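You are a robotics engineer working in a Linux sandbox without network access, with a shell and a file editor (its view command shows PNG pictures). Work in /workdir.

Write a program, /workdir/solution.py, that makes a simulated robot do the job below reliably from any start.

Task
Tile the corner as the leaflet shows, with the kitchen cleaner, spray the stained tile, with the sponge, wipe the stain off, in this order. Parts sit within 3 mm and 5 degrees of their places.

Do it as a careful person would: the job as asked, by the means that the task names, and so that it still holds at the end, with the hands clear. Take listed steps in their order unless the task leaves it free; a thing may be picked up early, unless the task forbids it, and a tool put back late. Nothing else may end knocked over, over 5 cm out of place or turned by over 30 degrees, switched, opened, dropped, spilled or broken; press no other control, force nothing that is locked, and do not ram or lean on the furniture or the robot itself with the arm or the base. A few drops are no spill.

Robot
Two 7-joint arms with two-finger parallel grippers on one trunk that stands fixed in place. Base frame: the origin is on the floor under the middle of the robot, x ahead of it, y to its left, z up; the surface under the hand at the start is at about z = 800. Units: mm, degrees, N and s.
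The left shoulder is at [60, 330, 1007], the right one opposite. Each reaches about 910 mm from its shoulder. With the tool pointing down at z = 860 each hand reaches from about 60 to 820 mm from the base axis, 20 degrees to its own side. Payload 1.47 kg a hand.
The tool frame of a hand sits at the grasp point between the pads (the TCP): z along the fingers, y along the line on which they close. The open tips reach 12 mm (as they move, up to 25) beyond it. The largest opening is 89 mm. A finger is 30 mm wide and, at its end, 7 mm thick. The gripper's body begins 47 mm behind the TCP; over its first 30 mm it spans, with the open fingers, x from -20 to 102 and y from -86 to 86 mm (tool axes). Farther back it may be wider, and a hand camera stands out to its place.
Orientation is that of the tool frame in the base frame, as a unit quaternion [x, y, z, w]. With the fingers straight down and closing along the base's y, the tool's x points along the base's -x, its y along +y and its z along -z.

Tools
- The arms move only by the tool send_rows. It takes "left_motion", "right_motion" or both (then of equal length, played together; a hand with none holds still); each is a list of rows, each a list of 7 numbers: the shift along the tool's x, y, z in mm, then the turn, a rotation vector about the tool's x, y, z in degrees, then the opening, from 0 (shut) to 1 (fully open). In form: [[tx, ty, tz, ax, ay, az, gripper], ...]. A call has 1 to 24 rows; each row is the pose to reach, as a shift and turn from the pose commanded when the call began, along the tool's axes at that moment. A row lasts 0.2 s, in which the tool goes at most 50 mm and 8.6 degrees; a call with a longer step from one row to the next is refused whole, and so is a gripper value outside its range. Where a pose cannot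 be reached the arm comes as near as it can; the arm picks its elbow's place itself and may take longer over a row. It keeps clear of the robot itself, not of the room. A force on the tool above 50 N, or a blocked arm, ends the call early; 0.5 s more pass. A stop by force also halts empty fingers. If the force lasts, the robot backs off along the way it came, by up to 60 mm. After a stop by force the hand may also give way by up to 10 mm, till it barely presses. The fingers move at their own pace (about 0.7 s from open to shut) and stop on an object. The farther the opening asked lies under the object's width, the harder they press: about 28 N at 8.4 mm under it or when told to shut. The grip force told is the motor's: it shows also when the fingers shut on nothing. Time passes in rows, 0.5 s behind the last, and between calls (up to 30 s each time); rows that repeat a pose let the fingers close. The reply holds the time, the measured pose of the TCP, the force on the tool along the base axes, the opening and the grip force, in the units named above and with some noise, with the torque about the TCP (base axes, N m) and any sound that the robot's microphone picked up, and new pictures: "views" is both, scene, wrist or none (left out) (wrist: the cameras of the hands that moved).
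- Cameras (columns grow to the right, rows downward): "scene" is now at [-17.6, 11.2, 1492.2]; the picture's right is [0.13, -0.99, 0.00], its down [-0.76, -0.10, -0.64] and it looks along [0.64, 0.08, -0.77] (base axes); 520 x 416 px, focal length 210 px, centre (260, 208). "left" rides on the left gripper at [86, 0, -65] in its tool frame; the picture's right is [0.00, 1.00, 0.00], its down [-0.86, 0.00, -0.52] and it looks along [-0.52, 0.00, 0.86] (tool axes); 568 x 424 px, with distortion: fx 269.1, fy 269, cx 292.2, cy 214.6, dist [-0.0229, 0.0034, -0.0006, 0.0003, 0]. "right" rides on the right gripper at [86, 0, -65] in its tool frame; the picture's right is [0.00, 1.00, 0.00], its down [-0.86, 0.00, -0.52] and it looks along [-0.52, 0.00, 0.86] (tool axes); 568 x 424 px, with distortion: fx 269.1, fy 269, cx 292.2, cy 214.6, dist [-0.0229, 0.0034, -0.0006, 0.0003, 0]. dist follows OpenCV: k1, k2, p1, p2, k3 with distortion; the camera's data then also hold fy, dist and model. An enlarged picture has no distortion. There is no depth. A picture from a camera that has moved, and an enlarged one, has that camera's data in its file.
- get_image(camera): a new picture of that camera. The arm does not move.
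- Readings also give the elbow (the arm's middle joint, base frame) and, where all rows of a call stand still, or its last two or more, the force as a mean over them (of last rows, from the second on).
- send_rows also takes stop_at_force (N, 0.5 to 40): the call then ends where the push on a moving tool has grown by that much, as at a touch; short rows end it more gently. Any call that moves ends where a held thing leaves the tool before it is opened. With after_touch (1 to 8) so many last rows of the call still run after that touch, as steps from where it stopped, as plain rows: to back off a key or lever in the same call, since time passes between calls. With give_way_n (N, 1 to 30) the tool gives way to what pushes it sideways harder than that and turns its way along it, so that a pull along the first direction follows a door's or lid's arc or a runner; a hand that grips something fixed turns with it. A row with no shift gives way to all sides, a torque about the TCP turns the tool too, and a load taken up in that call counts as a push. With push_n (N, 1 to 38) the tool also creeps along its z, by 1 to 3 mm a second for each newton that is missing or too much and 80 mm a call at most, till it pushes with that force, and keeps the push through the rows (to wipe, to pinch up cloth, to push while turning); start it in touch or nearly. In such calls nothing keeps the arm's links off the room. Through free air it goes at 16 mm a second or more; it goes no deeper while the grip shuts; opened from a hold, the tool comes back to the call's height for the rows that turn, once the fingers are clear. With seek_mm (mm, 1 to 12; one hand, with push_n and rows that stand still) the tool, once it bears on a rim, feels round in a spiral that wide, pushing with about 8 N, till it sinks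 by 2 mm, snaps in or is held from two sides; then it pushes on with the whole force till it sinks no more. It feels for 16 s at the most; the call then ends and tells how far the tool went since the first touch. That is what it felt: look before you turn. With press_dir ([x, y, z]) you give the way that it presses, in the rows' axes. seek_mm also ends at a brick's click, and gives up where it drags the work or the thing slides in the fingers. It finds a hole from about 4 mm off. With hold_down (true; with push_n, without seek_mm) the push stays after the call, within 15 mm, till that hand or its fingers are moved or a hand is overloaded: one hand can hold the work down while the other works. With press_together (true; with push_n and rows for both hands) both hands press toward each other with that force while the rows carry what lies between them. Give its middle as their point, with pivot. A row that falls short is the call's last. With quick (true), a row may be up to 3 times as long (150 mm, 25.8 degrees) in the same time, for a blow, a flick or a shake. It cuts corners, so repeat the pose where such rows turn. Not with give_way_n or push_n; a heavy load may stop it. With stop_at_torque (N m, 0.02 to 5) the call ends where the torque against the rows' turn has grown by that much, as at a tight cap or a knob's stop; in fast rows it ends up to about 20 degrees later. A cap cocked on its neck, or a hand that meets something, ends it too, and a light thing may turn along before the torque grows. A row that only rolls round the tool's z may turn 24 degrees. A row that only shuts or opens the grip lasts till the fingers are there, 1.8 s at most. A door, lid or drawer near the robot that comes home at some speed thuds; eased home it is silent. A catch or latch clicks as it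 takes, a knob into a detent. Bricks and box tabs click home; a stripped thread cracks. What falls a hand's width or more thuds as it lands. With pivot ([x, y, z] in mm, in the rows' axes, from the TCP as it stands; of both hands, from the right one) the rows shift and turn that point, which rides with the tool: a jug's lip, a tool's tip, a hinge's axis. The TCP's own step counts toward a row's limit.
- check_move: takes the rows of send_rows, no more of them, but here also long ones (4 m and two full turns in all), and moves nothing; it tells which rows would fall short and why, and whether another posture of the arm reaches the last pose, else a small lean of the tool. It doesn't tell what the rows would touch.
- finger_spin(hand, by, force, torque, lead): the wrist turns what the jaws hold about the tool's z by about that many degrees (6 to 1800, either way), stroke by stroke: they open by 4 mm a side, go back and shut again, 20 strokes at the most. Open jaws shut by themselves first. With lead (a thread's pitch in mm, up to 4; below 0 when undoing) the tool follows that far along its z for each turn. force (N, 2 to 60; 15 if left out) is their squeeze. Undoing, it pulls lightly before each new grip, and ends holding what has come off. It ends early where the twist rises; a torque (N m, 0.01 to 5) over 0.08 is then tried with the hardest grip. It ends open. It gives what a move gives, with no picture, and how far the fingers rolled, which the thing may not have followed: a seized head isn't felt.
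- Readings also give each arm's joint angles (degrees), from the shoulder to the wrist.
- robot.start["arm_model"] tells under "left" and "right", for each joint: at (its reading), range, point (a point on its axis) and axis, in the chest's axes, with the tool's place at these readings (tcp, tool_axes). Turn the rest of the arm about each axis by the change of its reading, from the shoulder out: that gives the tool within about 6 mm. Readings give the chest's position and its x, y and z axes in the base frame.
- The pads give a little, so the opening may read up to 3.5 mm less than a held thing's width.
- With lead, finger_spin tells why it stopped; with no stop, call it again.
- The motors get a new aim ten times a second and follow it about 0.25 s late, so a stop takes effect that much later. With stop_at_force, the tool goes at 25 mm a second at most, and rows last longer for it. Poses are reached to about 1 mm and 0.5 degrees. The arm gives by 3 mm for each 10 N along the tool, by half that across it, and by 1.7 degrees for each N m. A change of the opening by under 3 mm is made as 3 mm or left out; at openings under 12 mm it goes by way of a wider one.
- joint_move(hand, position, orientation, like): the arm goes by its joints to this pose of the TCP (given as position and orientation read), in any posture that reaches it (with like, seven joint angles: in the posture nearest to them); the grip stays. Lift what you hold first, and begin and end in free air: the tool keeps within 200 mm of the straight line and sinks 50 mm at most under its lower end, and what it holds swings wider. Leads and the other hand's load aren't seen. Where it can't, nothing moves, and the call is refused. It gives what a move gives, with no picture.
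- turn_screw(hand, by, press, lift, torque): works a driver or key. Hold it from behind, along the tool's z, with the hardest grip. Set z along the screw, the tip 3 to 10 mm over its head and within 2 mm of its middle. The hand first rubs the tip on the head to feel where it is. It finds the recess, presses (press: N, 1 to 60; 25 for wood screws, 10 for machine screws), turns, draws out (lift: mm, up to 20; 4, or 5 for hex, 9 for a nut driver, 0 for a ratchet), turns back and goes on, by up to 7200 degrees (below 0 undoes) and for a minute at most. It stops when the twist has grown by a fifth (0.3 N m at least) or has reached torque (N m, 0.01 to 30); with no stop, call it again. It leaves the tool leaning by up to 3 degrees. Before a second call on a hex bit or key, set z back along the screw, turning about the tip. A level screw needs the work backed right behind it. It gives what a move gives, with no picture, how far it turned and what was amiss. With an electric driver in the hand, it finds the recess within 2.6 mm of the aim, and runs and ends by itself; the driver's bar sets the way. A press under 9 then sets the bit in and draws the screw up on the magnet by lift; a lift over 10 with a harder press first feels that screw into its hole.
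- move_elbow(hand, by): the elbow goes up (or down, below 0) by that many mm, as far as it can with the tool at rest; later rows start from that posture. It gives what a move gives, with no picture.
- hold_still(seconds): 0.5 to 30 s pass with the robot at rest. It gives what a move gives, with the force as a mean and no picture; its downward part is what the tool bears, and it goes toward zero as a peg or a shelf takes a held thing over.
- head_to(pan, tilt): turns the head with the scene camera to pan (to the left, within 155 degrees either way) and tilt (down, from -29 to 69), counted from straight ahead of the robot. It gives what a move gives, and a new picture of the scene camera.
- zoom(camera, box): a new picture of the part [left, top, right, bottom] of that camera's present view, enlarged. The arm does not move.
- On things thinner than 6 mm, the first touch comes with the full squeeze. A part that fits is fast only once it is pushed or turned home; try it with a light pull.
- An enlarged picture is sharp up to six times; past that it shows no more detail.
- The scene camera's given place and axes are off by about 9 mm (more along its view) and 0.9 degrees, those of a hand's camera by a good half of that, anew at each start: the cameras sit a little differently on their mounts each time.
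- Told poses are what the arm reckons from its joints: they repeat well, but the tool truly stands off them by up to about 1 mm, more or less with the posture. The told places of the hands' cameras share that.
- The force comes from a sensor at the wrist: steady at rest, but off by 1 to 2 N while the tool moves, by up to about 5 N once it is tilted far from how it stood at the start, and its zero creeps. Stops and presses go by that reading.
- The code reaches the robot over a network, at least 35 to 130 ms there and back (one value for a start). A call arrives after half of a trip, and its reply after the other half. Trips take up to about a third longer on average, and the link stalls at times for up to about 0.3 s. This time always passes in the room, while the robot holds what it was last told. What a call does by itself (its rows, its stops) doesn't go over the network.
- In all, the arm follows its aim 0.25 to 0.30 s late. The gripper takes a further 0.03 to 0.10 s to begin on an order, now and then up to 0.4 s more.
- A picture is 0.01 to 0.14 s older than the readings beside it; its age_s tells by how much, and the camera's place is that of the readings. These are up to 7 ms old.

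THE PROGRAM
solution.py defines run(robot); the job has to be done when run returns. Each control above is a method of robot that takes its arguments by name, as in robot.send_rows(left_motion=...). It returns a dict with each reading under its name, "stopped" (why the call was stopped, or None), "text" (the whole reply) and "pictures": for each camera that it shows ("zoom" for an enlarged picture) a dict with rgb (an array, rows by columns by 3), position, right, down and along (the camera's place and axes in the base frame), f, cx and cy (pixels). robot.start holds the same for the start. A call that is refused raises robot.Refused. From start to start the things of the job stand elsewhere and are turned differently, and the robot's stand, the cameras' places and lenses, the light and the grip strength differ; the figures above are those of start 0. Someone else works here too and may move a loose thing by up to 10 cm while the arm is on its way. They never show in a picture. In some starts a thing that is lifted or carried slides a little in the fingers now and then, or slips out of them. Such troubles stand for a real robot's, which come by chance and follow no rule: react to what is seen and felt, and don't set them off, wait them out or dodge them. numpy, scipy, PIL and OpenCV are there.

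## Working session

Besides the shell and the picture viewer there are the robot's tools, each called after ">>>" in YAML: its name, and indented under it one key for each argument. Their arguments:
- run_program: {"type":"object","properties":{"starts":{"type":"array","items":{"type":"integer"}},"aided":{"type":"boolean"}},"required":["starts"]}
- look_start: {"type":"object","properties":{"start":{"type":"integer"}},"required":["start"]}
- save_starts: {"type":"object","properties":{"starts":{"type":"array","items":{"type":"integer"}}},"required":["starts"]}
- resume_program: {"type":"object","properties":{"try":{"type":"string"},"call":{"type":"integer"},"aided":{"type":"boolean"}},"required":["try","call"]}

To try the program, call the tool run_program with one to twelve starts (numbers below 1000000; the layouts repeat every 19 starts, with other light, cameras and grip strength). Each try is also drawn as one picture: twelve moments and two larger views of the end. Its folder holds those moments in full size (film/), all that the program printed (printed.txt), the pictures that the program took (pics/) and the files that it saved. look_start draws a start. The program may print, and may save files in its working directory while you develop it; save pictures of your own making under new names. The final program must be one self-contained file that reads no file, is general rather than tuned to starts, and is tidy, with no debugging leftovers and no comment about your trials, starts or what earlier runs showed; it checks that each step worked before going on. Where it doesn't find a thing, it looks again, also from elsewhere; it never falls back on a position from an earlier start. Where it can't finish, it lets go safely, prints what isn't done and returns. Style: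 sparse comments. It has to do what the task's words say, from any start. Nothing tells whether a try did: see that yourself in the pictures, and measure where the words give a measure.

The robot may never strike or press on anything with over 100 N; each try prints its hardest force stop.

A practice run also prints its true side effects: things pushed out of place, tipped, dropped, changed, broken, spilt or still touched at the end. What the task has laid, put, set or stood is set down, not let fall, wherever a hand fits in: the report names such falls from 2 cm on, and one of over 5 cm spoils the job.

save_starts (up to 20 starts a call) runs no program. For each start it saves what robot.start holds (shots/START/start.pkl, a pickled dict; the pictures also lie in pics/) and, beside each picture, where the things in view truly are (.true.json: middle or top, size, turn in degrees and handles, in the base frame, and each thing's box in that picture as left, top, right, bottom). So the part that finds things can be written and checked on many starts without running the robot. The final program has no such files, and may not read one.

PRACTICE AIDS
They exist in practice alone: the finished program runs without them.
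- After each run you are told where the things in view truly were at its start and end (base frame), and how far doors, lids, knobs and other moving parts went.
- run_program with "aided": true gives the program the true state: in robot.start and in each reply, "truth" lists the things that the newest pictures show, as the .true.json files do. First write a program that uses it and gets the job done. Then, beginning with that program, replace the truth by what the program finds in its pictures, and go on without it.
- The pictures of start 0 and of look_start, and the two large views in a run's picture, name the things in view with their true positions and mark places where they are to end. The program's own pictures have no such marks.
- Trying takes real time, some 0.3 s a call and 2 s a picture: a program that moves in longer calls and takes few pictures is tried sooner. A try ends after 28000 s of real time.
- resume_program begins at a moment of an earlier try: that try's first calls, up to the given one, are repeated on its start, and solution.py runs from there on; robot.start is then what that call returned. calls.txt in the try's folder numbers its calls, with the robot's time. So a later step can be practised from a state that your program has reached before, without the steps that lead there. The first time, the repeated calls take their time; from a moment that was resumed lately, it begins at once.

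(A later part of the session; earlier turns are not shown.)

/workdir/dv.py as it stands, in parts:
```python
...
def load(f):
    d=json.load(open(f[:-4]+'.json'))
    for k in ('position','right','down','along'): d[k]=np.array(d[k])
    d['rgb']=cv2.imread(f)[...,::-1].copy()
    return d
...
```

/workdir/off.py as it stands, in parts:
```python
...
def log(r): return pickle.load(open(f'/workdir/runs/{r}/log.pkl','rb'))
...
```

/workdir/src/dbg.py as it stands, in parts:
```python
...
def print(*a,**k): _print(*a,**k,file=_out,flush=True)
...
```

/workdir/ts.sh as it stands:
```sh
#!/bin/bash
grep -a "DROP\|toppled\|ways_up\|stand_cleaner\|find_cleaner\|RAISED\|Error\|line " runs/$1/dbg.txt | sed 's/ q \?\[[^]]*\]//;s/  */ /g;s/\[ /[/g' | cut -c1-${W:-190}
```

>>> run_program:
  starts: [324,325,326,327,328,329,330,331,332,333,336,339]
  aided: true

```text
start 324: the program ran to its end; ended at 1123 s after 562 calls; force stops 0; side effects: none; picture: runs/124_start324/film.png
truly, at the start (base frame, mm): white floor tile middle [285.0, 285.0, 824.0], turned 0.0 degrees; white floor tile middle [258.0, 155.0, 824.0], turned -90.0 degrees; white floor tile middle [258.0, -139.0, 824.0], turned -90.0 degrees; white floor tile middle [258.0, -286.0, 824.0], turned -90.0 degrees; grey floor tile middle [432.0, 265.0, 824.0], turned 0.0 degrees; grey floor tile middle [432.0, 335.0, 824.0], turned 0.0 degrees; grey floor tile middle [258.0, 8.0, 824.0], turned -90.0 degrees; skirting tile middle [479.0, -286.0, 863.0], turned -90.0 degrees; stained tile middle [335.0, -286.0, 863.0], turned -90.0 degrees; skirting tile middle [383.0, -286.0, 863.0], turned -90.0 degrees; skirting tile middle [431.0, -286.0, 863.0], turned -90.0 degrees; kitchen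 cleaner middle [810.0, -401.0, 935.0], turned -3.0 degrees; sponge middle [620.0, -327.0, 816.0]; corner panel middle [406.0, 10.0, 873.0], turned -90.0 degrees; tiling board middle [355.0, -10.0, 816.0], turned -90.0 degrees; spray head middle [721.0, -28.0, 945.0], turned -97.0 degrees
truly, at the end (base frame, mm): white floor tile middle [400.0, 160.0, 840.0], turned 180.0 degrees; white floor tile middle [400.0, 103.0, 840.0], turned 180.0 degrees; white floor tile middle [400.0, -129.0, 840.0], turned 0.0 degrees; white floor tile middle [400.0, -71.0, 840.0], turned 0.0 degrees; grey floor tile middle [439.0, 16.0, 840.0], turned -90.0 degrees; grey floor tile middle [401.0, 16.0, 840.0], turned -90.0 degrees; grey floor tile middle [362.0, 16.0, 840.0], turned -90.0 degrees; skirting tile middle [401.0, -165.0, 873.0], turned 180.0 degrees; stained tile middle [465.0, 16.0, 873.0], turned -90.0 degrees; skirting tile middle [465.0, 132.0, 873.0], turned -90.0 degrees; skirting tile middle [465.0, -100.0, 873.0], turned -90.0 degrees; kitchen cleaner middle [809.0, -402.0, 935.0], turned -3.0 degrees; sponge middle [619.0, -325.0, 816.0]; tiling leaflet middle [419.0, -625.0, 933.0], turned -110.0 degrees
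truly, parts that move: blue trigger turns from 0 (shut) to 30 (open) degrees: -0 at the start, -0 to -0 on the way, -0 at the end; left double base unit door turns from 0 (shut) to 108 (open) degrees: 0 at the start, 0 to 0 on the way, 0 at the end; top drawer slides from 0 (shut) to 475 (open) mm: 0 at the start, 0 to 0 on the way, 0 at the end; second drawer slides from 0 (shut) to 475 (open) mm: 0 at the start, 0 to 0 on the way, 0 at the end; kitchen cleaner trigger turns from 0 (shut) to 20 (open) degrees: -0 at the start, -0 to 20 on the way, -0 at the end; soap dispenser pump slides from 0 (shut) to 13 (open) mm: -0 at the start, -0 to -0 on the way, -0 at the end

start 325: the program ran to its end; ended at 1282 s after 628 calls; force stops 0; side effects: none; picture: runs/124_start325/film.png
truly, at the start (base frame, mm): white floor tile middle [385.0, 335.0, 824.0], turned 0.0 degrees; white floor tile middle [358.0, 205.0, 824.0], turned -90.0 degrees; white floor tile middle [358.0, -89.0, 824.0], turned -90.0 degrees; white floor tile middle [358.0, -236.0, 824.0], turned -90.0 degrees; grey floor tile middle [532.0, 315.0, 824.0], turned 0.0 degrees; grey floor tile middle [532.0, 385.0, 824.0], turned 0.0 degrees; grey floor tile middle [358.0, 58.0, 824.0], turned -90.0 degrees; skirting tile middle [579.0, -236.0, 863.0], turned -90.0 degrees; stained tile middle [435.0, -236.0, 863.0], turned -90.0 degrees; skirting tile middle [483.0, -236.0, 863.0], turned -90.0 degrees; skirting tile middle [531.0, -236.0, 863.0], turned -90.0 degrees; kitchen cleaner middle [886.0, -303.0, 935.0], turned 90.0 degrees; sponge middle [757.0, -279.0, 816.0]; corner panel middle [506.0, 60.0, 873.0], turned -90.0 degrees; tiling board middle [455.0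, 40.0, 816.0], turned -90.0 degrees
truly, at the end (base frame, mm): white floor tile middle [500.0, 211.0, 840.0], turned -180.0 degrees; white floor tile middle [501.0, 153.0, 840.0], turned 180.0 degrees; white floor tile middle [501.0, -79.0, 840.0], turned 0.0 degrees; white floor tile middle [500.0, -21.0, 840.0], turned 0.0 degrees; grey floor tile middle [540.0, 66.0, 840.0], turned -90.0 degrees; grey floor tile middle [500.0, 66.0, 840.0], turned -90.0 degrees; grey floor tile middle [462.0, 66.0, 840.0], turned -90.0 degrees; skirting tile middle [501.0, -115.0, 873.0], turned 180.0 degrees; stained tile middle [565.0, 66.0, 873.0], turned -90.0 degrees; skirting tile middle [565.0, 182.0, 873.0], turned -90.0 degrees; skirting tile middle [565.0, -50.0, 873.0], turned -90.0 degrees; kitchen cleaner middle [891.0, -304.0, 935.0], turned 90.0 degrees; tiling leaflet middle [516.0, -576.0, 933.0], turned -111.0 degrees
truly, parts that move: blue trigger turns from 0 (shut) to 30 (open) degrees: -0 at the start, -0 to -0 on the way, -0 at the end; left double base unit door turns from 0 (shut) to 108 (open) degrees: 0 at the start, 0 to 0 on the way, 0 at the end; top drawer slides from 0 (shut) to 475 (open) mm: 0 at the start, 0 to 0 on the way, 0 at the end; second drawer slides from 0 (shut) to 475 (open) mm: 0 at the start, 0 to 0 on the way, 0 at the end; kitchen cleaner trigger turns from 0 (shut) to 20 (open) degrees: -0 at the start, -0 to 20 on the way, -0 at the end; soap dispenser pump slides from 0 (shut) to 13 (open) mm: -0 at the start, -0 to -0 on the way, -0 at the end

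start 326: the program ran to its end; ended at 1239 s after 633 calls; force stops 0; side effects: none; picture: runs/124_start326/film.png
truly, at the start (base frame, mm): white floor tile middle [385.0, 335.0, 824.0], turned 0.0 degrees; white floor tile middle [358.0, 205.0, 824.0], turned -90.0 degrees; white floor tile middle [358.0, -89.0, 824.0], turned -90.0 degrees; white floor tile middle [358.0, -236.0, 824.0], turned -90.0 degrees; grey floor tile middle [532.0, 315.0, 824.0], turned 0.0 degrees; grey floor tile middle [532.0, 385.0, 824.0], turned 0.0 degrees; grey floor tile middle [358.0, 58.0, 824.0], turned -90.0 degrees; skirting tile middle [579.0, -236.0, 863.0], turned -90.0 degrees; stained tile middle [435.0, -236.0, 863.0], turned -90.0 degrees; skirting tile middle [483.0, -236.0, 863.0], turned -90.0 degrees; skirting tile middle [531.0, -236.0, 863.0], turned -90.0 degrees; kitchen cleaner middle [870.0, -322.0, 935.0], turned 87.0 degrees; sponge middle [714.0, -258.0, 816.0]; corner panel middle [506.0, 60.0, 873.0], turned -90.0 degrees; tiling board middle [455.0, 40.0, 816.0], turned -90.0 degrees
truly, at the end (base frame, mm): white floor tile middle [501.0, 211.0, 840.0], turned 180.0 degrees; white floor tile middle [500.0, 153.0, 840.0], turned 180.0 degrees; white floor tile middle [501.0, -79.0, 840.0], turned 0.0 degrees; white floor tile middle [500.0, -21.0, 840.0], turned 0.0 degrees; grey floor tile middle [539.0, 66.0, 840.0], turned -90.0 degrees; grey floor tile middle [500.0, 66.0, 840.0], turned -90.0 degrees; grey floor tile middle [462.0, 66.0, 840.0], turned -90.0 degrees; skirting tile middle [500.0, -115.0, 873.0], turned 180.0 degrees; stained tile middle [565.0, 65.0, 873.0], turned -90.0 degrees; skirting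 tile middle [565.0, 182.0, 873.0], turned -90.0 degrees; skirting tile middle [565.0, -50.0, 873.0], turned -90.0 degrees; kitchen cleaner middle [938.0, -407.0, 870.0], turned 46.0 degrees; sponge middle [714.0, -258.0, 816.0]; tiling leaflet middle [519.0, -576.0, 933.0], turned -110.0 degrees
truly, parts that move: blue nozzle turns from 0 (shut) to 90 (open) degrees: 0 at the start, 0 to 0 on the way, 0 at the end; blue trigger turns from 0 (shut) to 30 (open) degrees: -0 at the start, -0 to -0 on the way, -0 at the end; left double base unit door turns from 0 (shut) to 108 (open) degrees: 0 at the start, 0 to 0 on the way, 0 at the end; kitchen cleaner trigger turns from 0 (shut) to 20 (open) degrees: -0 at the start, -0 to -0 on the way, -0 at the end; soap dispenser pump slides from 0 (shut) to 13 (open) mm: -0 at the start, -0 to -0 on the way, -0 at the end

start 327: the program ran to its end; ended at 1471 s after 719 calls; force stops 0; side effects: none; picture: runs/124_start327/film.png
truly, at the start (base frame, mm): white floor tile middle [285.0, 385.0, 824.0], turned 0.0 degrees; white floor tile middle [258.0, 255.0, 824.0], turned -90.0 degrees; white floor tile middle [258.0, -39.0, 824.0], turned -90.0 degrees; white floor tile middle [258.0, -186.0, 824.0], turned -90.0 degrees; grey floor tile middle [432.0, 365.0, 824.0], turned 0.0 degrees; grey floor tile middle [432.0, 435.0, 824.0], turned 0.0 degrees; grey floor tile middle [258.0, 108.0, 824.0], turned -90.0 degrees; skirting tile middle [479.0, -186.0, 863.0], turned -90.0 degrees; stained tile middle [335.0, -186.0, 863.0], turned -90.0 degrees; skirting tile middle [383.0, -186.0, 863.0], turned -90.0 degrees; skirting tile middle [431.0, -186.0, 863.0], turned -90.0 degrees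; kitchen cleaner middle [838.0, -321.0, 935.0], turned -37.0 degrees; sponge middle [661.0, -200.0, 816.0]; corner panel middle [406.0, 110.0, 873.0], turned -90.0 degrees; tiling board middle [355.0, 90.0, 816.0], turned -90.0 degrees; blue nozzle middle [728.0, 123.0, 1068.0], turned to 0.0 degrees (shut 0.0, open 90.0)
truly, at the end (base frame, mm): white floor tile middle [400.0, 261.0, 840.0], turned 180.0 degrees; white floor tile middle [400.0, 203.0, 840.0], turned -180.0 degrees; white floor tile middle [401.0, -29.0, 840.0], turned 0.0 degrees; white floor tile middle [400.0, 29.0, 840.0], turned 0.0 degrees; grey floor tile middle [439.0, 116.0, 840.0], turned -90.0 degrees; grey floor tile middle [401.0, 116.0, 840.0], turned -90.0 degrees; grey floor tile middle [361.0, 116.0, 840.0], turned -90.0 degrees; skirting tile middle [401.0, -64.0, 873.0], turned -180.0 degrees; stained tile middle [465.0, 116.0, 873.0], turned -90.0 degrees; skirting tile middle [465.0, 232.0, 873.0], turned -90.0 degrees; skirting tile middle [465.0, 0.0, 873.0], turned -90.0 degrees; kitchen cleaner middle [839.0, -321.0, 935.0], turned -37.0 degrees; sponge middle [662.0, -200.0, 816.0]; tiling leaflet middle [420.0, -525.0, 933.0], turned -110.0 degrees
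truly, parts that move: blue nozzle turns from 0 (shut) to 90 (open) degrees: 0 at the start, 0 to 0 on the way, 0 at the end; left double base unit door turns from 0 (shut) to 108 (open) degrees: 0 at the start, 0 to 0 on the way, 0 at the end; blue trigger turns from 0 (shut) to 30 (open) degrees: -0 at the start, -0 to -0 on the way, -0 at the end; kitchen cleaner trigger turns from 0 (shut) to 20 (open) degrees: -0 at the start, -0 to 20 on the way, -0 at the end; soap dispenser pump slides from 0 (shut) to 13 (open) mm: -0 at the start, -0 to -0 on the way, -0 at the end

start 328: the program ran to its end; ended at 1197 s after 576 calls; force stops 0; side effects: none; picture: runs/124_start328/film.png
truly, at the start (base frame, mm): white floor tile middle [285.0, 435.0, 824.0], turned 0.0 degrees; white floor tile middle [258.0, 305.0, 824.0], turned -90.0 degrees; white floor tile middle [258.0, 11.0, 824.0], turned -90.0 degrees; white floor tile middle [258.0, -136.0, 824.0], turned -90.0 degrees; grey floor tile middle [432.0, 415.0, 824.0], turned 0.0 degrees; grey floor tile middle [432.0, 485.0, 824.0], turned 0.0 degrees; grey floor tile middle [258.0, 158.0, 824.0], turned -90.0 degrees; skirting tile middle [479.0, -136.0, 863.0], turned -90.0 degrees; stained tile middle [335.0, -136.0, 863.0], turned -90.0 degrees; skirting tile middle [383.0, -136.0, 863.0], turned -90.0 degrees; skirting tile middle [431.0, -136.0, 863.0], turned -90.0 degrees; kitchen cleaner middle [803.0, -278.0, 935.0], turned -18.0 degrees; sponge middle [675.0, -148.0, 816.0]; corner panel middle [406.0, 160.0, 873.0], turned -90.0 degrees; tiling board middle [355.0, 140.0, 816.0], turned -90.0 degrees; spray head middle [721.0, 122.0, 945.0], turned -97.0 degrees
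truly, at the end (base frame, mm): white floor tile middle [401.0, 311.0, 840.0], turned 180.0 degrees; white floor tile middle [401.0, 253.0, 840.0], turned 180.0 degrees; white floor tile middle [401.0, 21.0, 840.0], turned 0.0 degrees; white floor tile middle [400.0, 79.0, 840.0], turned 0.0 degrees; grey floor tile middle [440.0, 166.0, 840.0], turned -90.0 degrees; grey floor tile middle [401.0, 166.0, 840.0], turned -90.0 degrees; grey floor tile middle [362.0, 166.0, 840.0], turned -90.0 degrees; skirting tile middle [400.0, -15.0, 873.0], turned -180.0 degrees; stained tile middle [465.0, 166.0, 873.0], turned -90.0 degrees; skirting tile middle [465.0, 281.0, 873.0], turned -90.0 degrees; skirting tile middle [465.0, 50.0, 873.0], turned -90.0 degrees; kitchen cleaner middle [805.0, -280.0, 935.0], turned -19.0 degrees; sponge middle [674.0, -147.0, 816.0]; tiling leaflet middle [419.0, -475.0, 933.0], turned -110.0 degrees
truly, parts that move: left double base unit door turns from 0 (shut) to 108 (open) degrees: 0 at the start, 0 to 0 on the way, 0 at the end; second drawer slides from 0 (shut) to 475 (open) mm: 0 at the start, 0 to 0 on the way, 0 at the end; soap dispenser pump slides from 0 (shut) to 13 (open) mm: -0 at the start, -0 to -0 on the way, -0 at the end; kitchen cleaner trigger turns from 0 (shut) to 20 (open) degrees: -0 at the start, -0 to 20 on the way, -0 at the end

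start 329: the program ran to its end; ended at 1123 s after 577 calls; force stops 0; side effects: none; picture: runs/124_start329/film.png
truly, at the start (base frame, mm): white floor tile middle [285.0, 335.0, 824.0], turned 0.0 degrees; white floor tile middle [258.0, 205.0, 824.0], turned -90.0 degrees; white floor tile middle [258.0, -89.0, 824.0], turned -90.0 degrees; white floor tile middle [258.0, -236.0, 824.0], turned -90.0 degrees; grey floor tile middle [432.0, 315.0, 824.0], turned 0.0 degrees; grey floor tile middle [432.0, 385.0, 824.0], turned 0.0 degrees; grey floor tile middle [258.0, 58.0, 824.0], turned -90.0 degrees; skirting tile middle [479.0, -236.0, 863.0], turned -90.0 degrees; stained tile middle [335.0, -236.0, 863.0], turned -90.0 degrees; skirting tile middle [383.0, -236.0, 863.0], turned -90.0 degrees; skirting tile middle [431.0, -236.0, 863.0], turned -90.0 degrees; kitchen cleaner middle [787.0, -388.0, 935.0], turned 149.0 degrees; sponge middle [658.0, -297.0, 816.0]; corner panel middle [406.0, 60.0, 873.0], turned -90.0 degrees; tiling board middle [355.0, 40.0, 816.0], turned -90.0 degrees; blue nozzle middle [728.0, 73.0, 1068.0], turned to 0.0 degrees (shut 0.0, open 90.0)
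truly, at the end (base frame, mm): white floor tile middle [400.0, 211.0, 840.0], turned 180.0 degrees; white floor tile middle [400.0, 152.0, 840.0], turned 180.0 degrees; white floor tile middle [401.0, -80.0, 840.0], turned 0.0 degrees; white floor tile middle [400.0, -21.0, 840.0], turned 0.0 degrees; grey floor tile middle [440.0, 66.0, 840.0], turned -90.0 degrees; grey floor tile middle [401.0, 66.0, 840.0], turned -90.0 degrees; grey floor tile middle [362.0, 66.0, 840.0], turned -90.0 degrees; skirting tile middle [400.0, -115.0, 873.0], turned 180.0 degrees; stained tile middle [465.0, 65.0, 873.0], turned -90.0 degrees; skirting tile middle [465.0, 181.0, 873.0], turned -90.0 degrees; skirting tile middle [465.0, -50.0, 873.0], turned -90.0 degrees; kitchen cleaner middle [785.0, -388.0, 935.0], turned 149.0 degrees; sponge middle [658.0, -296.0, 816.0]; tiling leaflet middle [419.0, -575.0, 933.0], turned -110.0 degrees
truly, parts that move: blue nozzle turns from 0 (shut) to 90 (open) degrees: 0 at the start, 0 to 0 on the way, 0 at the end; left double base unit door turns from 0 (shut) to 108 (open) degrees: 0 at the start, 0 to 0 on the way, 0 at the end; second drawer slides from 0 (shut) to 475 (open) mm: 0 at the start, 0 to 0 on the way, 0 at the end; blue trigger turns from 0 (shut) to 30 (open) degrees: -0 at the start, -0 to -0 on the way, -0 at the end; soap dispenser pump slides from 0 (shut) to 13 (open) mm: -0 at the start, -0 to -0 on the way, -0 at the end; kitchen cleaner trigger turns from 0 (shut) to 20 (open) degrees: -0 at the start, -0 to 20 on the way, -0 at the end

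start 330: the program ran to its end; ended at 1346 s after 677 calls; force stops 0; side effects: none; picture: runs/124_start330/film.png
truly, at the start (base frame, mm): white floor tile middle [285.0, 335.0, 824.0], turned 0.0 degrees; white floor tile middle [258.0, 205.0, 824.0], turned -90.0 degrees; white floor tile middle [258.0, -89.0, 824.0], turned -90.0 degrees; white floor tile middle [258.0, -236.0, 824.0], turned -90.0 degrees; grey floor tile middle [432.0, 315.0, 824.0], turned 0.0 degrees; grey floor tile middle [432.0, 385.0, 824.0], turned 0.0 degrees; grey floor tile middle [258.0, 58.0, 824.0], turned -90.0 degrees; skirting tile middle [479.0, -236.0, 863.0], turned -90.0 degrees; stained tile middle [335.0, -236.0, 863.0], turned -90.0 degrees; skirting tile middle [383.0, -236.0, 863.0], turned -90.0 degrees; skirting tile middle [431.0, -236.0, 863.0], turned -90.0 degrees; kitchen cleaner middle [788.0, -281.0, 935.0], turned -86.0 degrees; sponge middle [672.0, -258.0, 816.0]; corner panel middle [406.0, 60.0, 873.0], turned -90.0 degrees; tiling board middle [355.0, 40.0, 816.0], turned -90.0 degrees; blue nozzle middle [728.0, 73.0, 1068.0], turned to 0.0 degrees (shut 0.0, open 90.0)
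truly, at the end (base frame, mm): white floor tile middle [400.0, 211.0, 840.0], turned -180.0 degrees; white floor tile middle [401.0, 154.0, 840.0], turned 180.0 degrees; white floor tile middle [401.0, -79.0, 840.0], turned 0.0 degrees; white floor tile middle [401.0, -21.0, 840.0], turned 0.0 degrees; grey floor tile middle [439.0, 66.0, 840.0], turned -90.0 degrees; grey floor tile middle [401.0, 66.0, 840.0], turned -90.0 degrees; grey floor tile middle [362.0, 67.0, 840.0], turned -90.0 degrees; skirting tile middle [401.0, -115.0, 873.0], turned 180.0 degrees; stained tile middle [465.0, 66.0, 873.0], turned -90.0 degrees; skirting tile middle [465.0, 182.0, 873.0], turned -90.0 degrees; skirting tile middle [465.0, -50.0, 873.0], turned -90.0 degrees; kitchen cleaner middle [787.0, -284.0, 935.0], turned -87.0 degrees; sponge middle [671.0, -258.0, 816.0]; tiling leaflet middle [420.0, -575.0, 933.0], turned -110.0 degrees
truly, parts that move: blue nozzle turns from 0 (shut) to 90 (open) degrees: 0 at the start, 0 to 0 on the way, 0 at the end; left double base unit door turns from 0 (shut) to 108 (open) degrees: 0 at the start, 0 to 0 on the way, 0 at the end; second drawer slides from 0 (shut) to 475 (open) mm: 0 at the start, 0 to 0 on the way, 0 at the end; blue trigger turns from 0 (shut) to 30 (open) degrees: -0 at the start, -0 to -0 on the way, -0 at the end; kitchen cleaner trigger turns from 0 (shut) to 20 (open) degrees: -0 at the start, -0 to 20 on the way, -0 at the end; soap dispenser pump slides from 0 (shut) to 13 (open) mm: -0 at the start, -0 to -0 on the way, -0 at the end

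start 331: the program ran to its end; ended at 1322 s after 652 calls; force stops 0; side effects: none; picture: runs/124_start331/film.png
truly, at the start (base frame, mm): white floor tile middle [335.0, 285.0, 824.0], turned 0.0 degrees; white floor tile middle [308.0, 155.0, 824.0], turned -90.0 degrees; white floor tile middle [308.0, -139.0, 824.0], turned -90.0 degrees; white floor tile middle [308.0, -286.0, 824.0], turned -90.0 degrees; grey floor tile middle [482.0, 265.0, 824.0], turned 0.0 degrees; grey floor tile middle [482.0, 335.0, 824.0], turned 0.0 degrees; grey floor tile middle [308.0, 8.0, 824.0], turned -90.0 degrees; skirting tile middle [529.0, -286.0, 863.0], turned -90.0 degrees; stained tile middle [385.0, -286.0, 863.0], turned -90.0 degrees; skirting tile middle [433.0, -286.0, 863.0], turned -90.0 degrees; skirting tile middle [481.0, -286.0, 863.0], turned -90.0 degrees; kitchen cleaner middle [838.0, -420.0, 935.0], turned -74.0 degrees; sponge middle [725.0, -333.0, 816.0]; corner panel middle [456.0, 10.0, 873.0], turned -90.0 degrees; tiling board middle [405.0, -10.0, 816.0], turned -90.0 degrees; blue nozzle middle [778.0, 23.0, 1068.0], turned to 0.0 degrees (shut 0.0, open 90.0)
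truly, at the end (base frame, mm): white floor tile middle [450.0, 161.0, 840.0], turned 180.0 degrees; white floor tile middle [450.0, 103.0, 840.0], turned -180.0 degrees; white floor tile middle [451.0, -129.0, 840.0], turned 0.0 degrees; white floor tile middle [451.0, -71.0, 840.0], turned 0.0 degrees; grey floor tile middle [490.0, 16.0, 840.0], turned -90.0 degrees; grey floor tile middle [451.0, 16.0, 840.0], turned -90.0 degrees; grey floor tile middle [412.0, 16.0, 840.0], turned -90.0 degrees; skirting tile middle [451.0, -165.0, 873.0], turned -180.0 degrees; stained tile middle [515.0, 16.0, 873.0], turned -90.0 degrees; skirting tile middle [515.0, 132.0, 873.0], turned -90.0 degrees; skirting tile middle [515.0, -100.0, 873.0], turned -90.0 degrees; kitchen cleaner middle [838.0, -424.0, 935.0], turned -76.0 degrees; sponge middle [723.0, -336.0, 816.0]; tiling leaflet middle [469.0, -625.0, 933.0], turned -110.0 degrees
truly, parts that move: blue nozzle turns from 0 (shut) to 90 (open) degrees: 0 at the start, 0 to 0 on the way, 0 at the end; blue trigger turns from 0 (shut) to 30 (open) degrees: -0 at the start, -0 to -0 on the way, -0 at the end; left double base unit door turns from 0 (shut) to 108 (open) degrees: 0 at the start, 0 to 0 on the way, 0 at the end; top drawer slides from 0 (shut) to 475 (open) mm: 0 at the start, 0 to 0 on the way, 0 at the end; second drawer slides from 0 (shut) to 475 (open) mm: 0 at the start, 0 to 0 on the way, 0 at the end; kitchen cleaner trigger turns from 0 (shut) to 20 (open) degrees: -0 at the start, -0 to 20 on the way, -0 at the end; soap dispenser pump slides from 0 (shut) to 13 (open) mm: -0 at the start, -0 to -0 on the way, -0 at the end

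start 332: the program ran to its end; ended at 1141 s after 588 calls; force stops 0; side effects: none; picture: runs/124_start332/film.png
truly, at the start (base frame, mm): white floor tile middle [335.0, 385.0, 824.0], turned 0.0 degrees; white floor tile middle [308.0, 255.0, 824.0], turned -90.0 degrees; white floor tile middle [308.0, -39.0, 824.0], turned -90.0 degrees; white floor tile middle [308.0, -186.0, 824.0], turned -90.0 degrees; grey floor tile middle [482.0, 365.0, 824.0], turned 0.0 degrees; grey floor tile middle [482.0, 435.0, 824.0], turned 0.0 degrees; grey floor tile middle [308.0, 108.0, 824.0], turned -90.0 degrees; skirting tile middle [529.0, -186.0, 863.0], turned -90.0 degrees; stained tile middle [385.0, -186.0, 863.0], turned -90.0 degrees; skirting tile middle [433.0, -186.0, 863.0], turned -90.0 degrees; skirting tile middle [481.0, -186.0, 863.0], turned -90.0 degrees; kitchen cleaner middle [804.0, -290.0, 935.0], turned 96.0 degrees; sponge middle [675.0, -209.0, 816.0]; corner panel middle [456.0, 110.0, 873.0], turned -90.0 degrees; tiling board middle [405.0, 90.0, 816.0], turned -90.0 degrees; blue nozzle middle [778.0, 123.0, 1068.0], turned to 0.0 degrees (shut 0.0, open 90.0)
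truly, at the end (base frame, mm): white floor tile middle [450.0, 260.0, 840.0], turned 180.0 degrees; white floor tile middle [450.0, 203.0, 840.0], turned -180.0 degrees; white floor tile middle [450.0, -29.0, 840.0], turned 0.0 degrees; white floor tile middle [450.0, 29.0, 840.0], turned 0.0 degrees; grey floor tile middle [489.0, 116.0, 840.0], turned -90.0 degrees; grey floor tile middle [450.0, 116.0, 840.0], turned -90.0 degrees; grey floor tile middle [412.0, 116.0, 840.0], turned -90.0 degrees; skirting tile middle [450.0, -65.0, 873.0], turned 180.0 degrees; stained tile middle [515.0, 116.0, 873.0], turned -90.0 degrees; skirting tile middle [515.0, 232.0, 873.0], turned -90.0 degrees; skirting tile middle [515.0, 0.0, 873.0], turned -90.0 degrees; kitchen cleaner middle [862.0, -327.0, 868.0], turned 71.0 degrees; sponge middle [675.0, -209.0, 816.0]; tiling leaflet middle [470.0, -525.0, 933.0], turned -110.0 degrees
truly, parts that move: blue nozzle turns from 0 (shut) to 90 (open) degrees: 0 at the start, 0 to 0 on the way, 0 at the end; left double base unit door turns from 0 (shut) to 108 (open) degrees: 0 at the start, 0 to 0 on the way, 0 at the end; blue trigger turns from 0 (shut) to 30 (open) degrees: -0 at the start, -0 to -0 on the way, -0 at the end; kitchen cleaner trigger turns from 0 (shut) to 20 (open) degrees: -0 at the start, -0 to -0 on the way, -0 at the end; soap dispenser pump slides from 0 (shut) to 13 (open) mm: -0 at the start, -0 to -0 on the way, -0 at the end

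start 333: the program ran to its end; ended at 1005 s after 510 calls; force stops 0; side effects: none; picture: runs/124_start333/film.png
truly, at the start (base frame, mm): white floor tile middle [285.0, 285.0, 824.0], turned 0.0 degrees; white floor tile middle [258.0, 155.0, 824.0], turned -90.0 degrees; white floor tile middle [258.0, -139.0, 824.0], turned -90.0 degrees; white floor tile middle [258.0, -286.0, 824.0], turned -90.0 degrees; grey floor tile middle [432.0, 265.0, 824.0], turned 0.0 degrees; grey floor tile middle [432.0, 335.0, 824.0], turned 0.0 degrees; grey floor tile middle [258.0, 8.0, 824.0], turned -90.0 degrees; skirting tile middle [479.0, -286.0, 863.0], turned -90.0 degrees; stained tile middle [335.0, -286.0, 863.0], turned -90.0 degrees; skirting tile middle [383.0, -286.0, 863.0], turned -90.0 degrees; skirting tile middle [431.0, -286.0, 863.0], turned -90.0 degrees; kitchen cleaner middle [841.0, -432.0, 935.0], turned 151.0 degrees; sponge middle [655.0, -316.0, 816.0]; corner panel middle [406.0, 10.0, 873.0], turned -90.0 degrees; blue nozzle middle [728.0, 23.0, 1068.0], turned to 0.0 degrees (shut 0.0, open 90.0); tiling board middle [355.0, -10.0, 816.0], turned -90.0 degrees
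truly, at the end (base frame, mm): white floor tile middle [400.0, 161.0, 840.0], turned 180.0 degrees; white floor tile middle [400.0, 103.0, 840.0], turned -180.0 degrees; white floor tile middle [400.0, -129.0, 840.0], turned 0.0 degrees; white floor tile middle [400.0, -71.0, 840.0], turned 0.0 degrees; grey floor tile middle [440.0, 17.0, 840.0], turned -90.0 degrees; grey floor tile middle [401.0, 16.0, 840.0], turned -90.0 degrees; grey floor tile middle [362.0, 16.0, 840.0], turned -90.0 degrees; skirting tile middle [401.0, -165.0, 873.0], turned 180.0 degrees; stained tile middle [465.0, 16.0, 873.0], turned -90.0 degrees; skirting tile middle [465.0, 132.0, 873.0], turned -90.0 degrees; skirting tile middle [465.0, -100.0, 873.0], turned -90.0 degrees; kitchen cleaner middle [842.0, -430.0, 935.0], turned 150.0 degrees; sponge middle [655.0, -313.0, 816.0]; tiling leaflet middle [414.0, -627.0, 933.0], turned -111.0 degrees
truly, parts that move: blue nozzle turns from 0 (shut) to 90 (open) degrees: 0 at the start, 0 to 0 on the way, 0 at the end; blue trigger turns from 0 (shut) to 30 (open) degrees: -0 at the start, -0 to -0 on the way, -0 at the end; kitchen cleaner trigger turns from 0 (shut) to 20 (open) degrees: -0 at the start, -0 to 20 on the way, -0 at the end; soap dispenser pump slides from 0 (shut) to 13 (open) mm: -0 at the start, -0 to -0 on the way, -0 at the end

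start 336: the program ran to its end; ended at 1592 s after 758 calls; force stops 0; side effects: none; picture: runs/124_start336/film.png
truly, at the start (base frame, mm): white floor tile middle [285.0, 235.0, 824.0], turned 0.0 degrees; white floor tile middle [258.0, 105.0, 824.0], turned -90.0 degrees; white floor tile middle [258.0, -189.0, 824.0], turned -90.0 degrees; white floor tile middle [258.0, -336.0, 824.0], turned -90.0 degrees; grey floor tile middle [432.0, 215.0, 824.0], turned 0.0 degrees; grey floor tile middle [432.0, 285.0, 824.0], turned 0.0 degrees; grey floor tile middle [258.0, -42.0, 824.0], turned -90.0 degrees; skirting tile middle [479.0, -336.0, 863.0], turned -90.0 degrees; stained tile middle [335.0, -336.0, 863.0], turned -90.0 degrees; skirting tile middle [383.0, -336.0, 863.0], turned -90.0 degrees; skirting tile middle [431.0, -336.0, 863.0], turned -90.0 degrees; kitchen cleaner middle [768.0, -386.0, 935.0], turned -79.0 degrees; sponge middle [623.0, -355.0, 816.0]; blue nozzle middle [728.0, -27.0, 1068.0], turned to 0.0 degrees (shut 0.0, open 90.0); corner panel middle [406.0, -40.0, 873.0], turned -90.0 degrees; blue trigger middle [728.0, -26.0, 1032.0], turned to -0.0 degrees (shut 0.0, open 30.0)
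truly, at the end (base frame, mm): white floor tile middle [400.0, 111.0, 840.0], turned 180.0 degrees; white floor tile middle [400.0, 53.0, 840.0], turned 180.0 degrees; white floor tile middle [400.0, -179.0, 840.0], turned 0.0 degrees; white floor tile middle [400.0, -121.0, 840.0], turned 0.0 degrees; grey floor tile middle [439.0, -34.0, 840.0], turned -90.0 degrees; grey floor tile middle [400.0, -34.0, 840.0], turned -90.0 degrees; grey floor tile middle [361.0, -34.0, 840.0], turned -90.0 degrees; skirting tile middle [400.0, -215.0, 873.0], turned 0.0 degrees; stained tile middle [465.0, -34.0, 873.0], turned -90.0 degrees; skirting tile middle [465.0, 82.0, 873.0], turned -90.0 degrees; skirting tile middle [465.0, -150.0, 873.0], turned -90.0 degrees; kitchen cleaner middle [422.0, 150.0, 872.0], turned -44.0 degrees; sponge middle [623.0, -355.0, 816.0]; tiling leaflet middle [419.0, -675.0, 933.0], turned -110.0 degrees; kitchen cleaner trigger middle [459.0, 240.0, 870.0], turned to -0.0 degrees (shut 0.0, open 20.0)
truly, parts that move: blue nozzle turns from 0 (shut) to 90 (open) degrees: 0 at the start, 0 to 0 on the way, 0 at the end; blue trigger turns from 0 (shut) to 30 (open) degrees: -0 at the start, -0 to -0 on the way, -0 at the end; kitchen cleaner trigger turns from 0 (shut) to 20 (open) degrees: -0 at the start, -0 to 20 on the way, -0 at the end; left double base unit door turns from 0 (shut) to 108 (open) degrees: 0 at the start, 0 to 0 on the way, 0 at the end; top drawer slides from 0 (shut) to 475 (open) mm: 0 at the start, 0 to 0 on the way, 0 at the end; second drawer slides from 0 (shut) to 475 (open) mm: 0 at the start, 0 to 0 on the way, 0 at the end; soap dispenser pump slides from 0 (shut) to 13 (open) mm: -0 at the start, -0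 to -0 on the way, -0 at the end

start 339: the program ran to its end; ended at 1446 s after 701 calls; force stops 0; side effects: none; picture: runs/124_start339/film.png
truly, at the start (base frame, mm): white floor tile middle [385.0, 385.0, 824.0], turned 0.0 degrees; white floor tile middle [358.0, 255.0, 824.0], turned -90.0 degrees; white floor tile middle [358.0, -39.0, 824.0], turned -90.0 degrees; white floor tile middle [358.0, -186.0, 824.0], turned -90.0 degrees; grey floor tile middle [532.0, 365.0, 824.0], turned 0.0 degrees; grey floor tile middle [532.0, 435.0, 824.0], turned 0.0 degrees; grey floor tile middle [358.0, 108.0, 824.0], turned -90.0 degrees; skirting tile middle [579.0, -186.0, 863.0], turned -90.0 degrees; stained tile middle [435.0, -186.0, 863.0], turned -90.0 degrees; skirting tile middle [483.0, -186.0, 863.0], turned -90.0 degrees; skirting tile middle [531.0, -186.0, 863.0], turned -90.0 degrees; kitchen cleaner middle [858.0, -205.0, 935.0], turned 120.0 degrees; sponge middle [687.0, -197.0, 816.0]; corner panel middle [506.0, 110.0, 873.0], turned -90.0 degrees; tiling board middle [455.0, 90.0, 816.0], turned -90.0 degrees
truly, at the end (base frame, mm): white floor tile middle [501.0, 261.0, 840.0], turned 180.0 degrees; white floor tile middle [501.0, 202.0, 840.0], turned -180.0 degrees; white floor tile middle [501.0, -29.0, 840.0], turned 0.0 degrees; white floor tile middle [500.0, 29.0, 840.0], turned 0.0 degrees; grey floor tile middle [539.0, 116.0, 840.0], turned -90.0 degrees; grey floor tile middle [500.0, 116.0, 840.0], turned -90.0 degrees; grey floor tile middle [462.0, 116.0, 840.0], turned -90.0 degrees; skirting tile middle [501.0, -65.0, 873.0], turned -180.0 degrees; stained tile middle [565.0, 116.0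, 873.0], turned -90.0 degrees; skirting tile middle [565.0, 232.0, 873.0], turned -90.0 degrees; skirting tile middle [565.0, 0.0, 873.0], turned -90.0 degrees; kitchen cleaner middle [860.0, -202.0, 935.0], turned 120.0 degrees; tiling leaflet middle [519.0, -526.0, 933.0], turned -110.0 degrees
truly, parts that move: blue nozzle turns from 0 (shut) to 90 (open) degrees: 0 at the start, 0 to 0 on the way, 0 at the end; blue trigger turns from 0 (shut) to 30 (open) degrees: -0 at the start, -0 to -0 on the way, -0 at the end; left double base unit door turns from 0 (shut) to 108 (open) degrees: 0 at the start, 0 to 0 on the way, 0 at the end; top drawer slides from 0 (shut) to 475 (open) mm: 0 at the start, 0 to 0 on the way, 0 at the end; second drawer slides from 0 (shut) to 475 (open) mm: 0 at the start, 0 to 0 on the way, 0 at the end; soap dispenser pump slides from 0 (shut) to 13 (open) mm: -0 at the start, -0 to -0 on the way, -0 at the end; kitchen cleaner trigger turns from 0 (shut) to 20 (open) degrees: -0 at the start, -0 to 20 on the way, -0 at the end
```

```bash
cd /workdir; for s in 324 325 326 327 328 329 330 331 332 333 336 339; do echo "== $s $(cat runs/124_start$s/printed.txt) $(grep -a 'Not done' runs/124_start$s/dbg.txt)"; ./ts.sh 124_start$s | grep -v "File\|^ find_cleaner \[" | cut -c1-150; done
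```

```text
== 324  
 DROP 2 [389.9 -415.1 314.3] -3 180 40
== 325  
 lay_tile RAISED Slipped('the left hand lost what it held') [5.7 248.4 57.9] 365.8
 DROP 2 [0.3 -39.9 314.2] 120 95.0 42
 sight_toppled foot [-10.9 23.4 56.8] mid [-51.2 152. 49. ] axis 108 tilt 93 noz [9.4 3. -1.7] TRUE [-50.7 150.8 37.2] y-162.0 t91 #62
 ways_up []
 ways_up [(-1.21, 'l', 95, 42), (-1.18, 'l', 95, 28), (-1.1, 'l', 95, 14), (-0.97, 'l', 78, 22)]
 stand_cleaner t1096.4
== 326  Not done: spraying and wiping the stain (the kitchen cleaner was not found).
 DROP 4 [327.4 -385.3 298.5] 2 95.0 42
 sight_toppled RAISED Trouble('the kitchen cleaner was not found') [180.1 -344.3 343.2] 997.0
 find_cleaner RAISED Trouble('the kitchen cleaner was not found') [180.1 -344.3 343.2] 997.0
 spray_stain RAISED Trouble('the kitchen cleaner was not found') [180.1 -344.3 343.2] 997.0
 sight_toppled RAISED Trouble('the kitchen cleaner was not found') [180.1 -343.2 341.9] 1115.2
 find_cleaner RAISED Trouble('the kitchen cleaner was not found') [180.1 -343.2 341.9] 1115.2
 spray_stain RAISED Trouble('the kitchen cleaner was not found') [180.1 -343.2 341.9] 1115.2
 sight_toppled RAISED Trouble('the kitchen cleaner was not found') [179.6 -343.8 344.2] 1228.2
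 find_cleaner RAISED Trouble('the kitchen cleaner was not found') [179.6 -343.8 344.2] 1228.2
 spray_stain RAISED Trouble('the kitchen cleaner was not found') [179.6 -343.8 344.2] 1228.2
 clean_tile RAISED Trouble('the kitchen cleaner was not found') [179.6 -343.8 344.2] 1228.2
== 327  
 lay_tile RAISED Slipped('the right hand lost what it held') [-40.4 -25.2 68.6] 518.5
 DROP 2 [0.3 -106. 361.3] 133 180 40
== 328  
 DROP 2 [383.2 -442.6 314.6] -19 180 40
== 329  
 lay_tile RAISED Slipped('the left hand lost what it held') [-116.2 166.4 70.3] 382.7
 DROP 4 [-12.6 -29.1 396.6] 25 0 40
== 330  
 DROP 3 [-18.8 -89.2 330.5] 19 -95.0 42
 sight_toppled foot [-142.6 -95. 15.8] mid [-21.5 -73.4 71.5] axis 9 tilt 66 noz [-1. 9.9 -1.2] TRUE [-18.4 -71.6 65.4] y-84.0 t61 #59
 ways_up [(-1.33, 'r', -95, 28)]
 ways_up [(-1.33, 'l', -95, 28), (-1.06, 'l', -78, 22), (-0.99, 'l', -110, 22)]
 stand_cleaner t1182.1
== 331  
 DROP 3 [-18.5 -35.5 332.3] 16 -95.0 42
 sight_toppled foot [-120. -98.9 24.6] mid [-119.5 36. 19.4] axis 89 tilt 92 noz [-9.9 0.2 -1.6] TRUE [-117. 34.9 10.7] y-1.0 t91 #59
 ways_up [(-1.19, 'r', -95, 28), (-1.11, 'r', -95, 14), (-0.97, 'r', -78, 22), (-0.88, 'r', -110, 22)]
 ways_up [(-1.22, 'l', -95, 42), (-1.19, 'l', -95, 28), (-1.11, 'l', -95, 14), (-0.97, 'l', -78, 22)]
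 stand_cleaner t1126.2
== 332  Not done: spraying and wiping the stain (the kitchen cleaner was not found).
 DROP 5 [302.7 -409.9 315.5] 11 95.0 42
 sight_toppled RAISED Trouble('the kitchen cleaner was not found') [227.7 -349.7 342.2] 886.2
 find_cleaner RAISED Trouble('the kitchen cleaner was not found') [227.7 -349.7 342.2] 886.2
 spray_stain RAISED Trouble('the kitchen cleaner was not found') [227.7 -349.7 342.2] 886.2
 sight_toppled RAISED Trouble('the kitchen cleaner was not found') [226.8 -349.5 342. ] 1008.5
 find_cleaner RAISED Trouble('the kitchen cleaner was not found') [226.8 -349.5 342. ] 1008.5
 spray_stain RAISED Trouble('the kitchen cleaner was not found') [226.8 -349.5 342. ] 1008.5
 sight_toppled RAISED Trouble('the kitchen cleaner was not found') [226.2 -350.6 343.2] 1128.0
 find_cleaner RAISED Trouble('the kitchen cleaner was not found') [226.2 -350.6 343.2] 1128.0
 spray_stain RAISED Trouble('the kitchen cleaner was not found') [226.2 -350.6 343.2] 1128.0
 clean_tile RAISED Trouble('the kitchen cleaner was not found') [226.2 -350.6 343.2] 1128.0
== 333  
 DROP 2 [-16.6 20.6 361.8] 25 0 40
== 336  Not done: spraying and wiping the stain (the kitchen cleaner could not be stood up).
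 stand_skirting RAISED Slipped('the right hand lost what it held') [-64.9 -300.9 124.6] 556.0
 stand_skirting RAISED Slipped('the right hand lost what it held') [78.9 -302.6 192.7] 726.5
 DROP 3 [-22. 11. 332.7] 20 -95.0 42
 sight_toppled foot [-69.3 86.6 37.7] mid [23. 185.2 37.5] axis 46 tilt 90 noz [-7.1 6.9 -1.4] TRUE [23.1 184.8 37.6] y-44.0 t91 #97
 ways_up []
 ways_up []
 find_cleaner RAISED Trouble('the kitchen cleaner could not be stood up') [20.4 256.5 212.8] 1419.3
 spray_stain RAISED Trouble('the kitchen cleaner could not be stood up') [20.4 256.5 212.8] 1419.3
 sight_toppled foot [-68.7 86.7 38.7] mid [23.4 185.4 38.2] axis 46 tilt 90 noz [-7.1 6.9 -1.3] TRUE [23.1 184.8 37.6] y-44.0 t91 #111
 ways_up []
 ways_up []
 find_cleaner RAISED Trouble('the kitchen cleaner could not be stood up') [20.1 254.2 214.5] 1494.9
 spray_stain RAISED Trouble('the kitchen cleaner could not be stood up') [20.1 254.2 214.5] 1494.9
 sight_toppled foot [-68.8 86.1 38.6] mid [23.2 184.9 37.7] axis 46 tilt 90 noz [-7.1 6.9 -1.3] TRUE [23.1 184.8 37.6] y-44.0 t91 #125
 ways_up []
 ways_up []
 find_cleaner RAISED Trouble('the kitchen cleaner could not be stood up') [24. 260.7 203.7] 1572.1
 spray_stain RAISED Trouble('the kitchen cleaner could not be stood up') [24. 260.7 203.7] 1572.1
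 clean_tile RAISED Trouble('the kitchen cleaner could not be stood up') [24. 260.7 203.7] 1572.1
== 339  
 lay_tile RAISED Slipped('the right hand lost what it held') [-142.6 -154. 45.3] 89.3
 DROP 2 [5.2 -71.2 313.8] 117 95.0 42
 sight_toppled foot [-45.9 -33.1 29. ] mid [-41.8 101.8 32.6] axis 89 tilt 88 noz [9.9 -0.1 -1. ] TRUE [-41.4 100.6 37. ] y179.0 t91 #62
 ways_up []
 ways_up [(-1.27, 'l', 95, 42), (-1.23, 'l', 95, 28), (-1.13, 'l', 95, 14), (-0.99, 'l', 78, 22)]
 stand_cleaner t1254.5
```

```bash
cd /workdir && cat t_top.py; cat mont.py; python3 - <<'E'
import pickle,numpy as np
from PIL import Image
ims=[]
for s in (326,332):
    L=pickle.load(open(f'runs/124_start{s}/log.pkl','rb'))
    idx=[i for i,e in enumerate(L) if e['tag']=='sight_toppled']
    print(s,idx[:30],[t for t in L[idx[0]]['truth'] if 'cleaner' in t['name']], L[idx[0]]['origin'])
    ims+=[L[i]['pic']['rgb'] for i in idx[:3]]
W=Image.new('RGB',(568*3,424*2))
for i,a in enumerate(ims): W.paste(Image.fromarray(a),(568*(i%3),424*(i//3)))
W.save('v/a.png')
E
```

```text
import sys,time
from off import *
def show(v,foot,B):
    im=v.picture['rgb'][...,::-1].copy()
    for pts,o in CLEANER:
        cv2.polylines(im,[cv2.convexHull(v.project(foot+pts@B.T).astype('i4'))],True,(0,255,0) if o else (255,0,0),1)
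    cv2.line(im,*[tuple(v.project(foot+B[:,2]*z).astype(int)) for z in (0,185)],(255,0,255),1)
    return im
L=log(sys.argv[1]); idx=[i for i,e in enumerate(L) if e['tag']=='sight_toppled']; ims=[]
for k in range(0,len(idx),3):
    V=[view_of(L[i]) for i in idx[k:k+3]]; A=V[0].arm
    T=[t for i in idx[k:k+3] for t in L[i]['truth'] or [] if t['name']=='kitchen cleaner']
    v=V[1]; d=v.told_axes[:,2]; c=v.eye+d*(20-v.eye[2])/d[2]
    t=time.time(); r=spot_toppled(V,c)
    print(idx[k],f'{time.time()-t:.1f}s',r and (r[0]+r[1]@vec(2.5,0,135),round(azimuth(r[1][:,2])),round(np.degrees(np.arccos(r[1][2,2]))),r[1][:,0]),T and (A.local(T[0]['centre']),T[0]['yaw'],T[0]['tilt']))
    ims.append(np.hstack([show(v,*r) if r else v.picture['rgb'][...,::-1] for v in V]))
if ims: cv2.imwrite('v/a.png',cv2.resize(np.vstack(ims[:3]),None,fx=0.6,fy=0.6,interpolation=cv2.INTER_AREA))
import sys,cv2,numpy as np,glob
# usage: mont.py out cols scale flip files...
out,cols,sc,flip=sys.argv[1],int(sys.argv[2]),float(sys.argv[3]),int(sys.argv[4])
ims=[]
for f in sys.argv[5:]:
    im=cv2.imread(f)
    if flip and 'scene' not in f and 'film' not in f: im=im[::-1,::-1].copy()
    g=min(2.0,max(1,200/np.percentile(im,97)))
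    im=np.clip(im*g,0,255).astype('uint8')
    c=np.zeros((430,570,3),'uint8'); s=min(570/im.shape[1],430/im.shape[0],1)
    if s<1: im=cv2.resize(im,None,fx=s,fy=s,interpolation=cv2.INTER_AREA)
    c[:im.shape[0],:im.shape[1]]=im[:430,:570]
    c=cv2.resize(c,None,fx=sc,fy=sc,interpolation=cv2.INTER_CUBIC if sc>1 else cv2.INTER_AREA)
    cv2.putText(c,f.split('/')[-1][:-4],(4,14),0,0.5,(0,255,255),1)
    ims.append(c)
while len(ims)%cols: ims.append(ims[0]*0)
cv2.imwrite(out,np.vstack([np.hstack(ims[i:i+cols]) for i in range(0,len(ims),cols)]))
326 [44, 45, 46, 47, 48, 49, 50, 51, 52, 53, 54, 55, 56, 57, 58, 59, 60, 61, 62, 63, 64, 73, 74, 75, 76, 77, 78, 79, 80, 81] [{'name': 'kitchen cleaner', 'centre': [938.0, -407.0, 870.0], 'size': [111.0, 58.0, 270.0], 'yaw': 46.0, 'tilt': 72, 'foot_top_z': [790.0, 950.0]}] [499.97800981  65.64608466 834.97873183]
332 [44, 45, 46, 47, 48, 49, 50, 51, 52, 53, 54, 55, 56, 57, 58, 59, 60, 61, 62, 63, 64, 73, 74, 75, 76, 77, 78, 79, 80, 81] [{'name': 'kitchen cleaner', 'centre': [862.0, -327.0, 868.0], 'size': [111.0, 58.0, 270.0], 'yaw': 71.0, 'tilt': 72, 'foot_top_z': [793.0, 944.0]}] [449.89850886 115.42752553 834.6174819 ]
```

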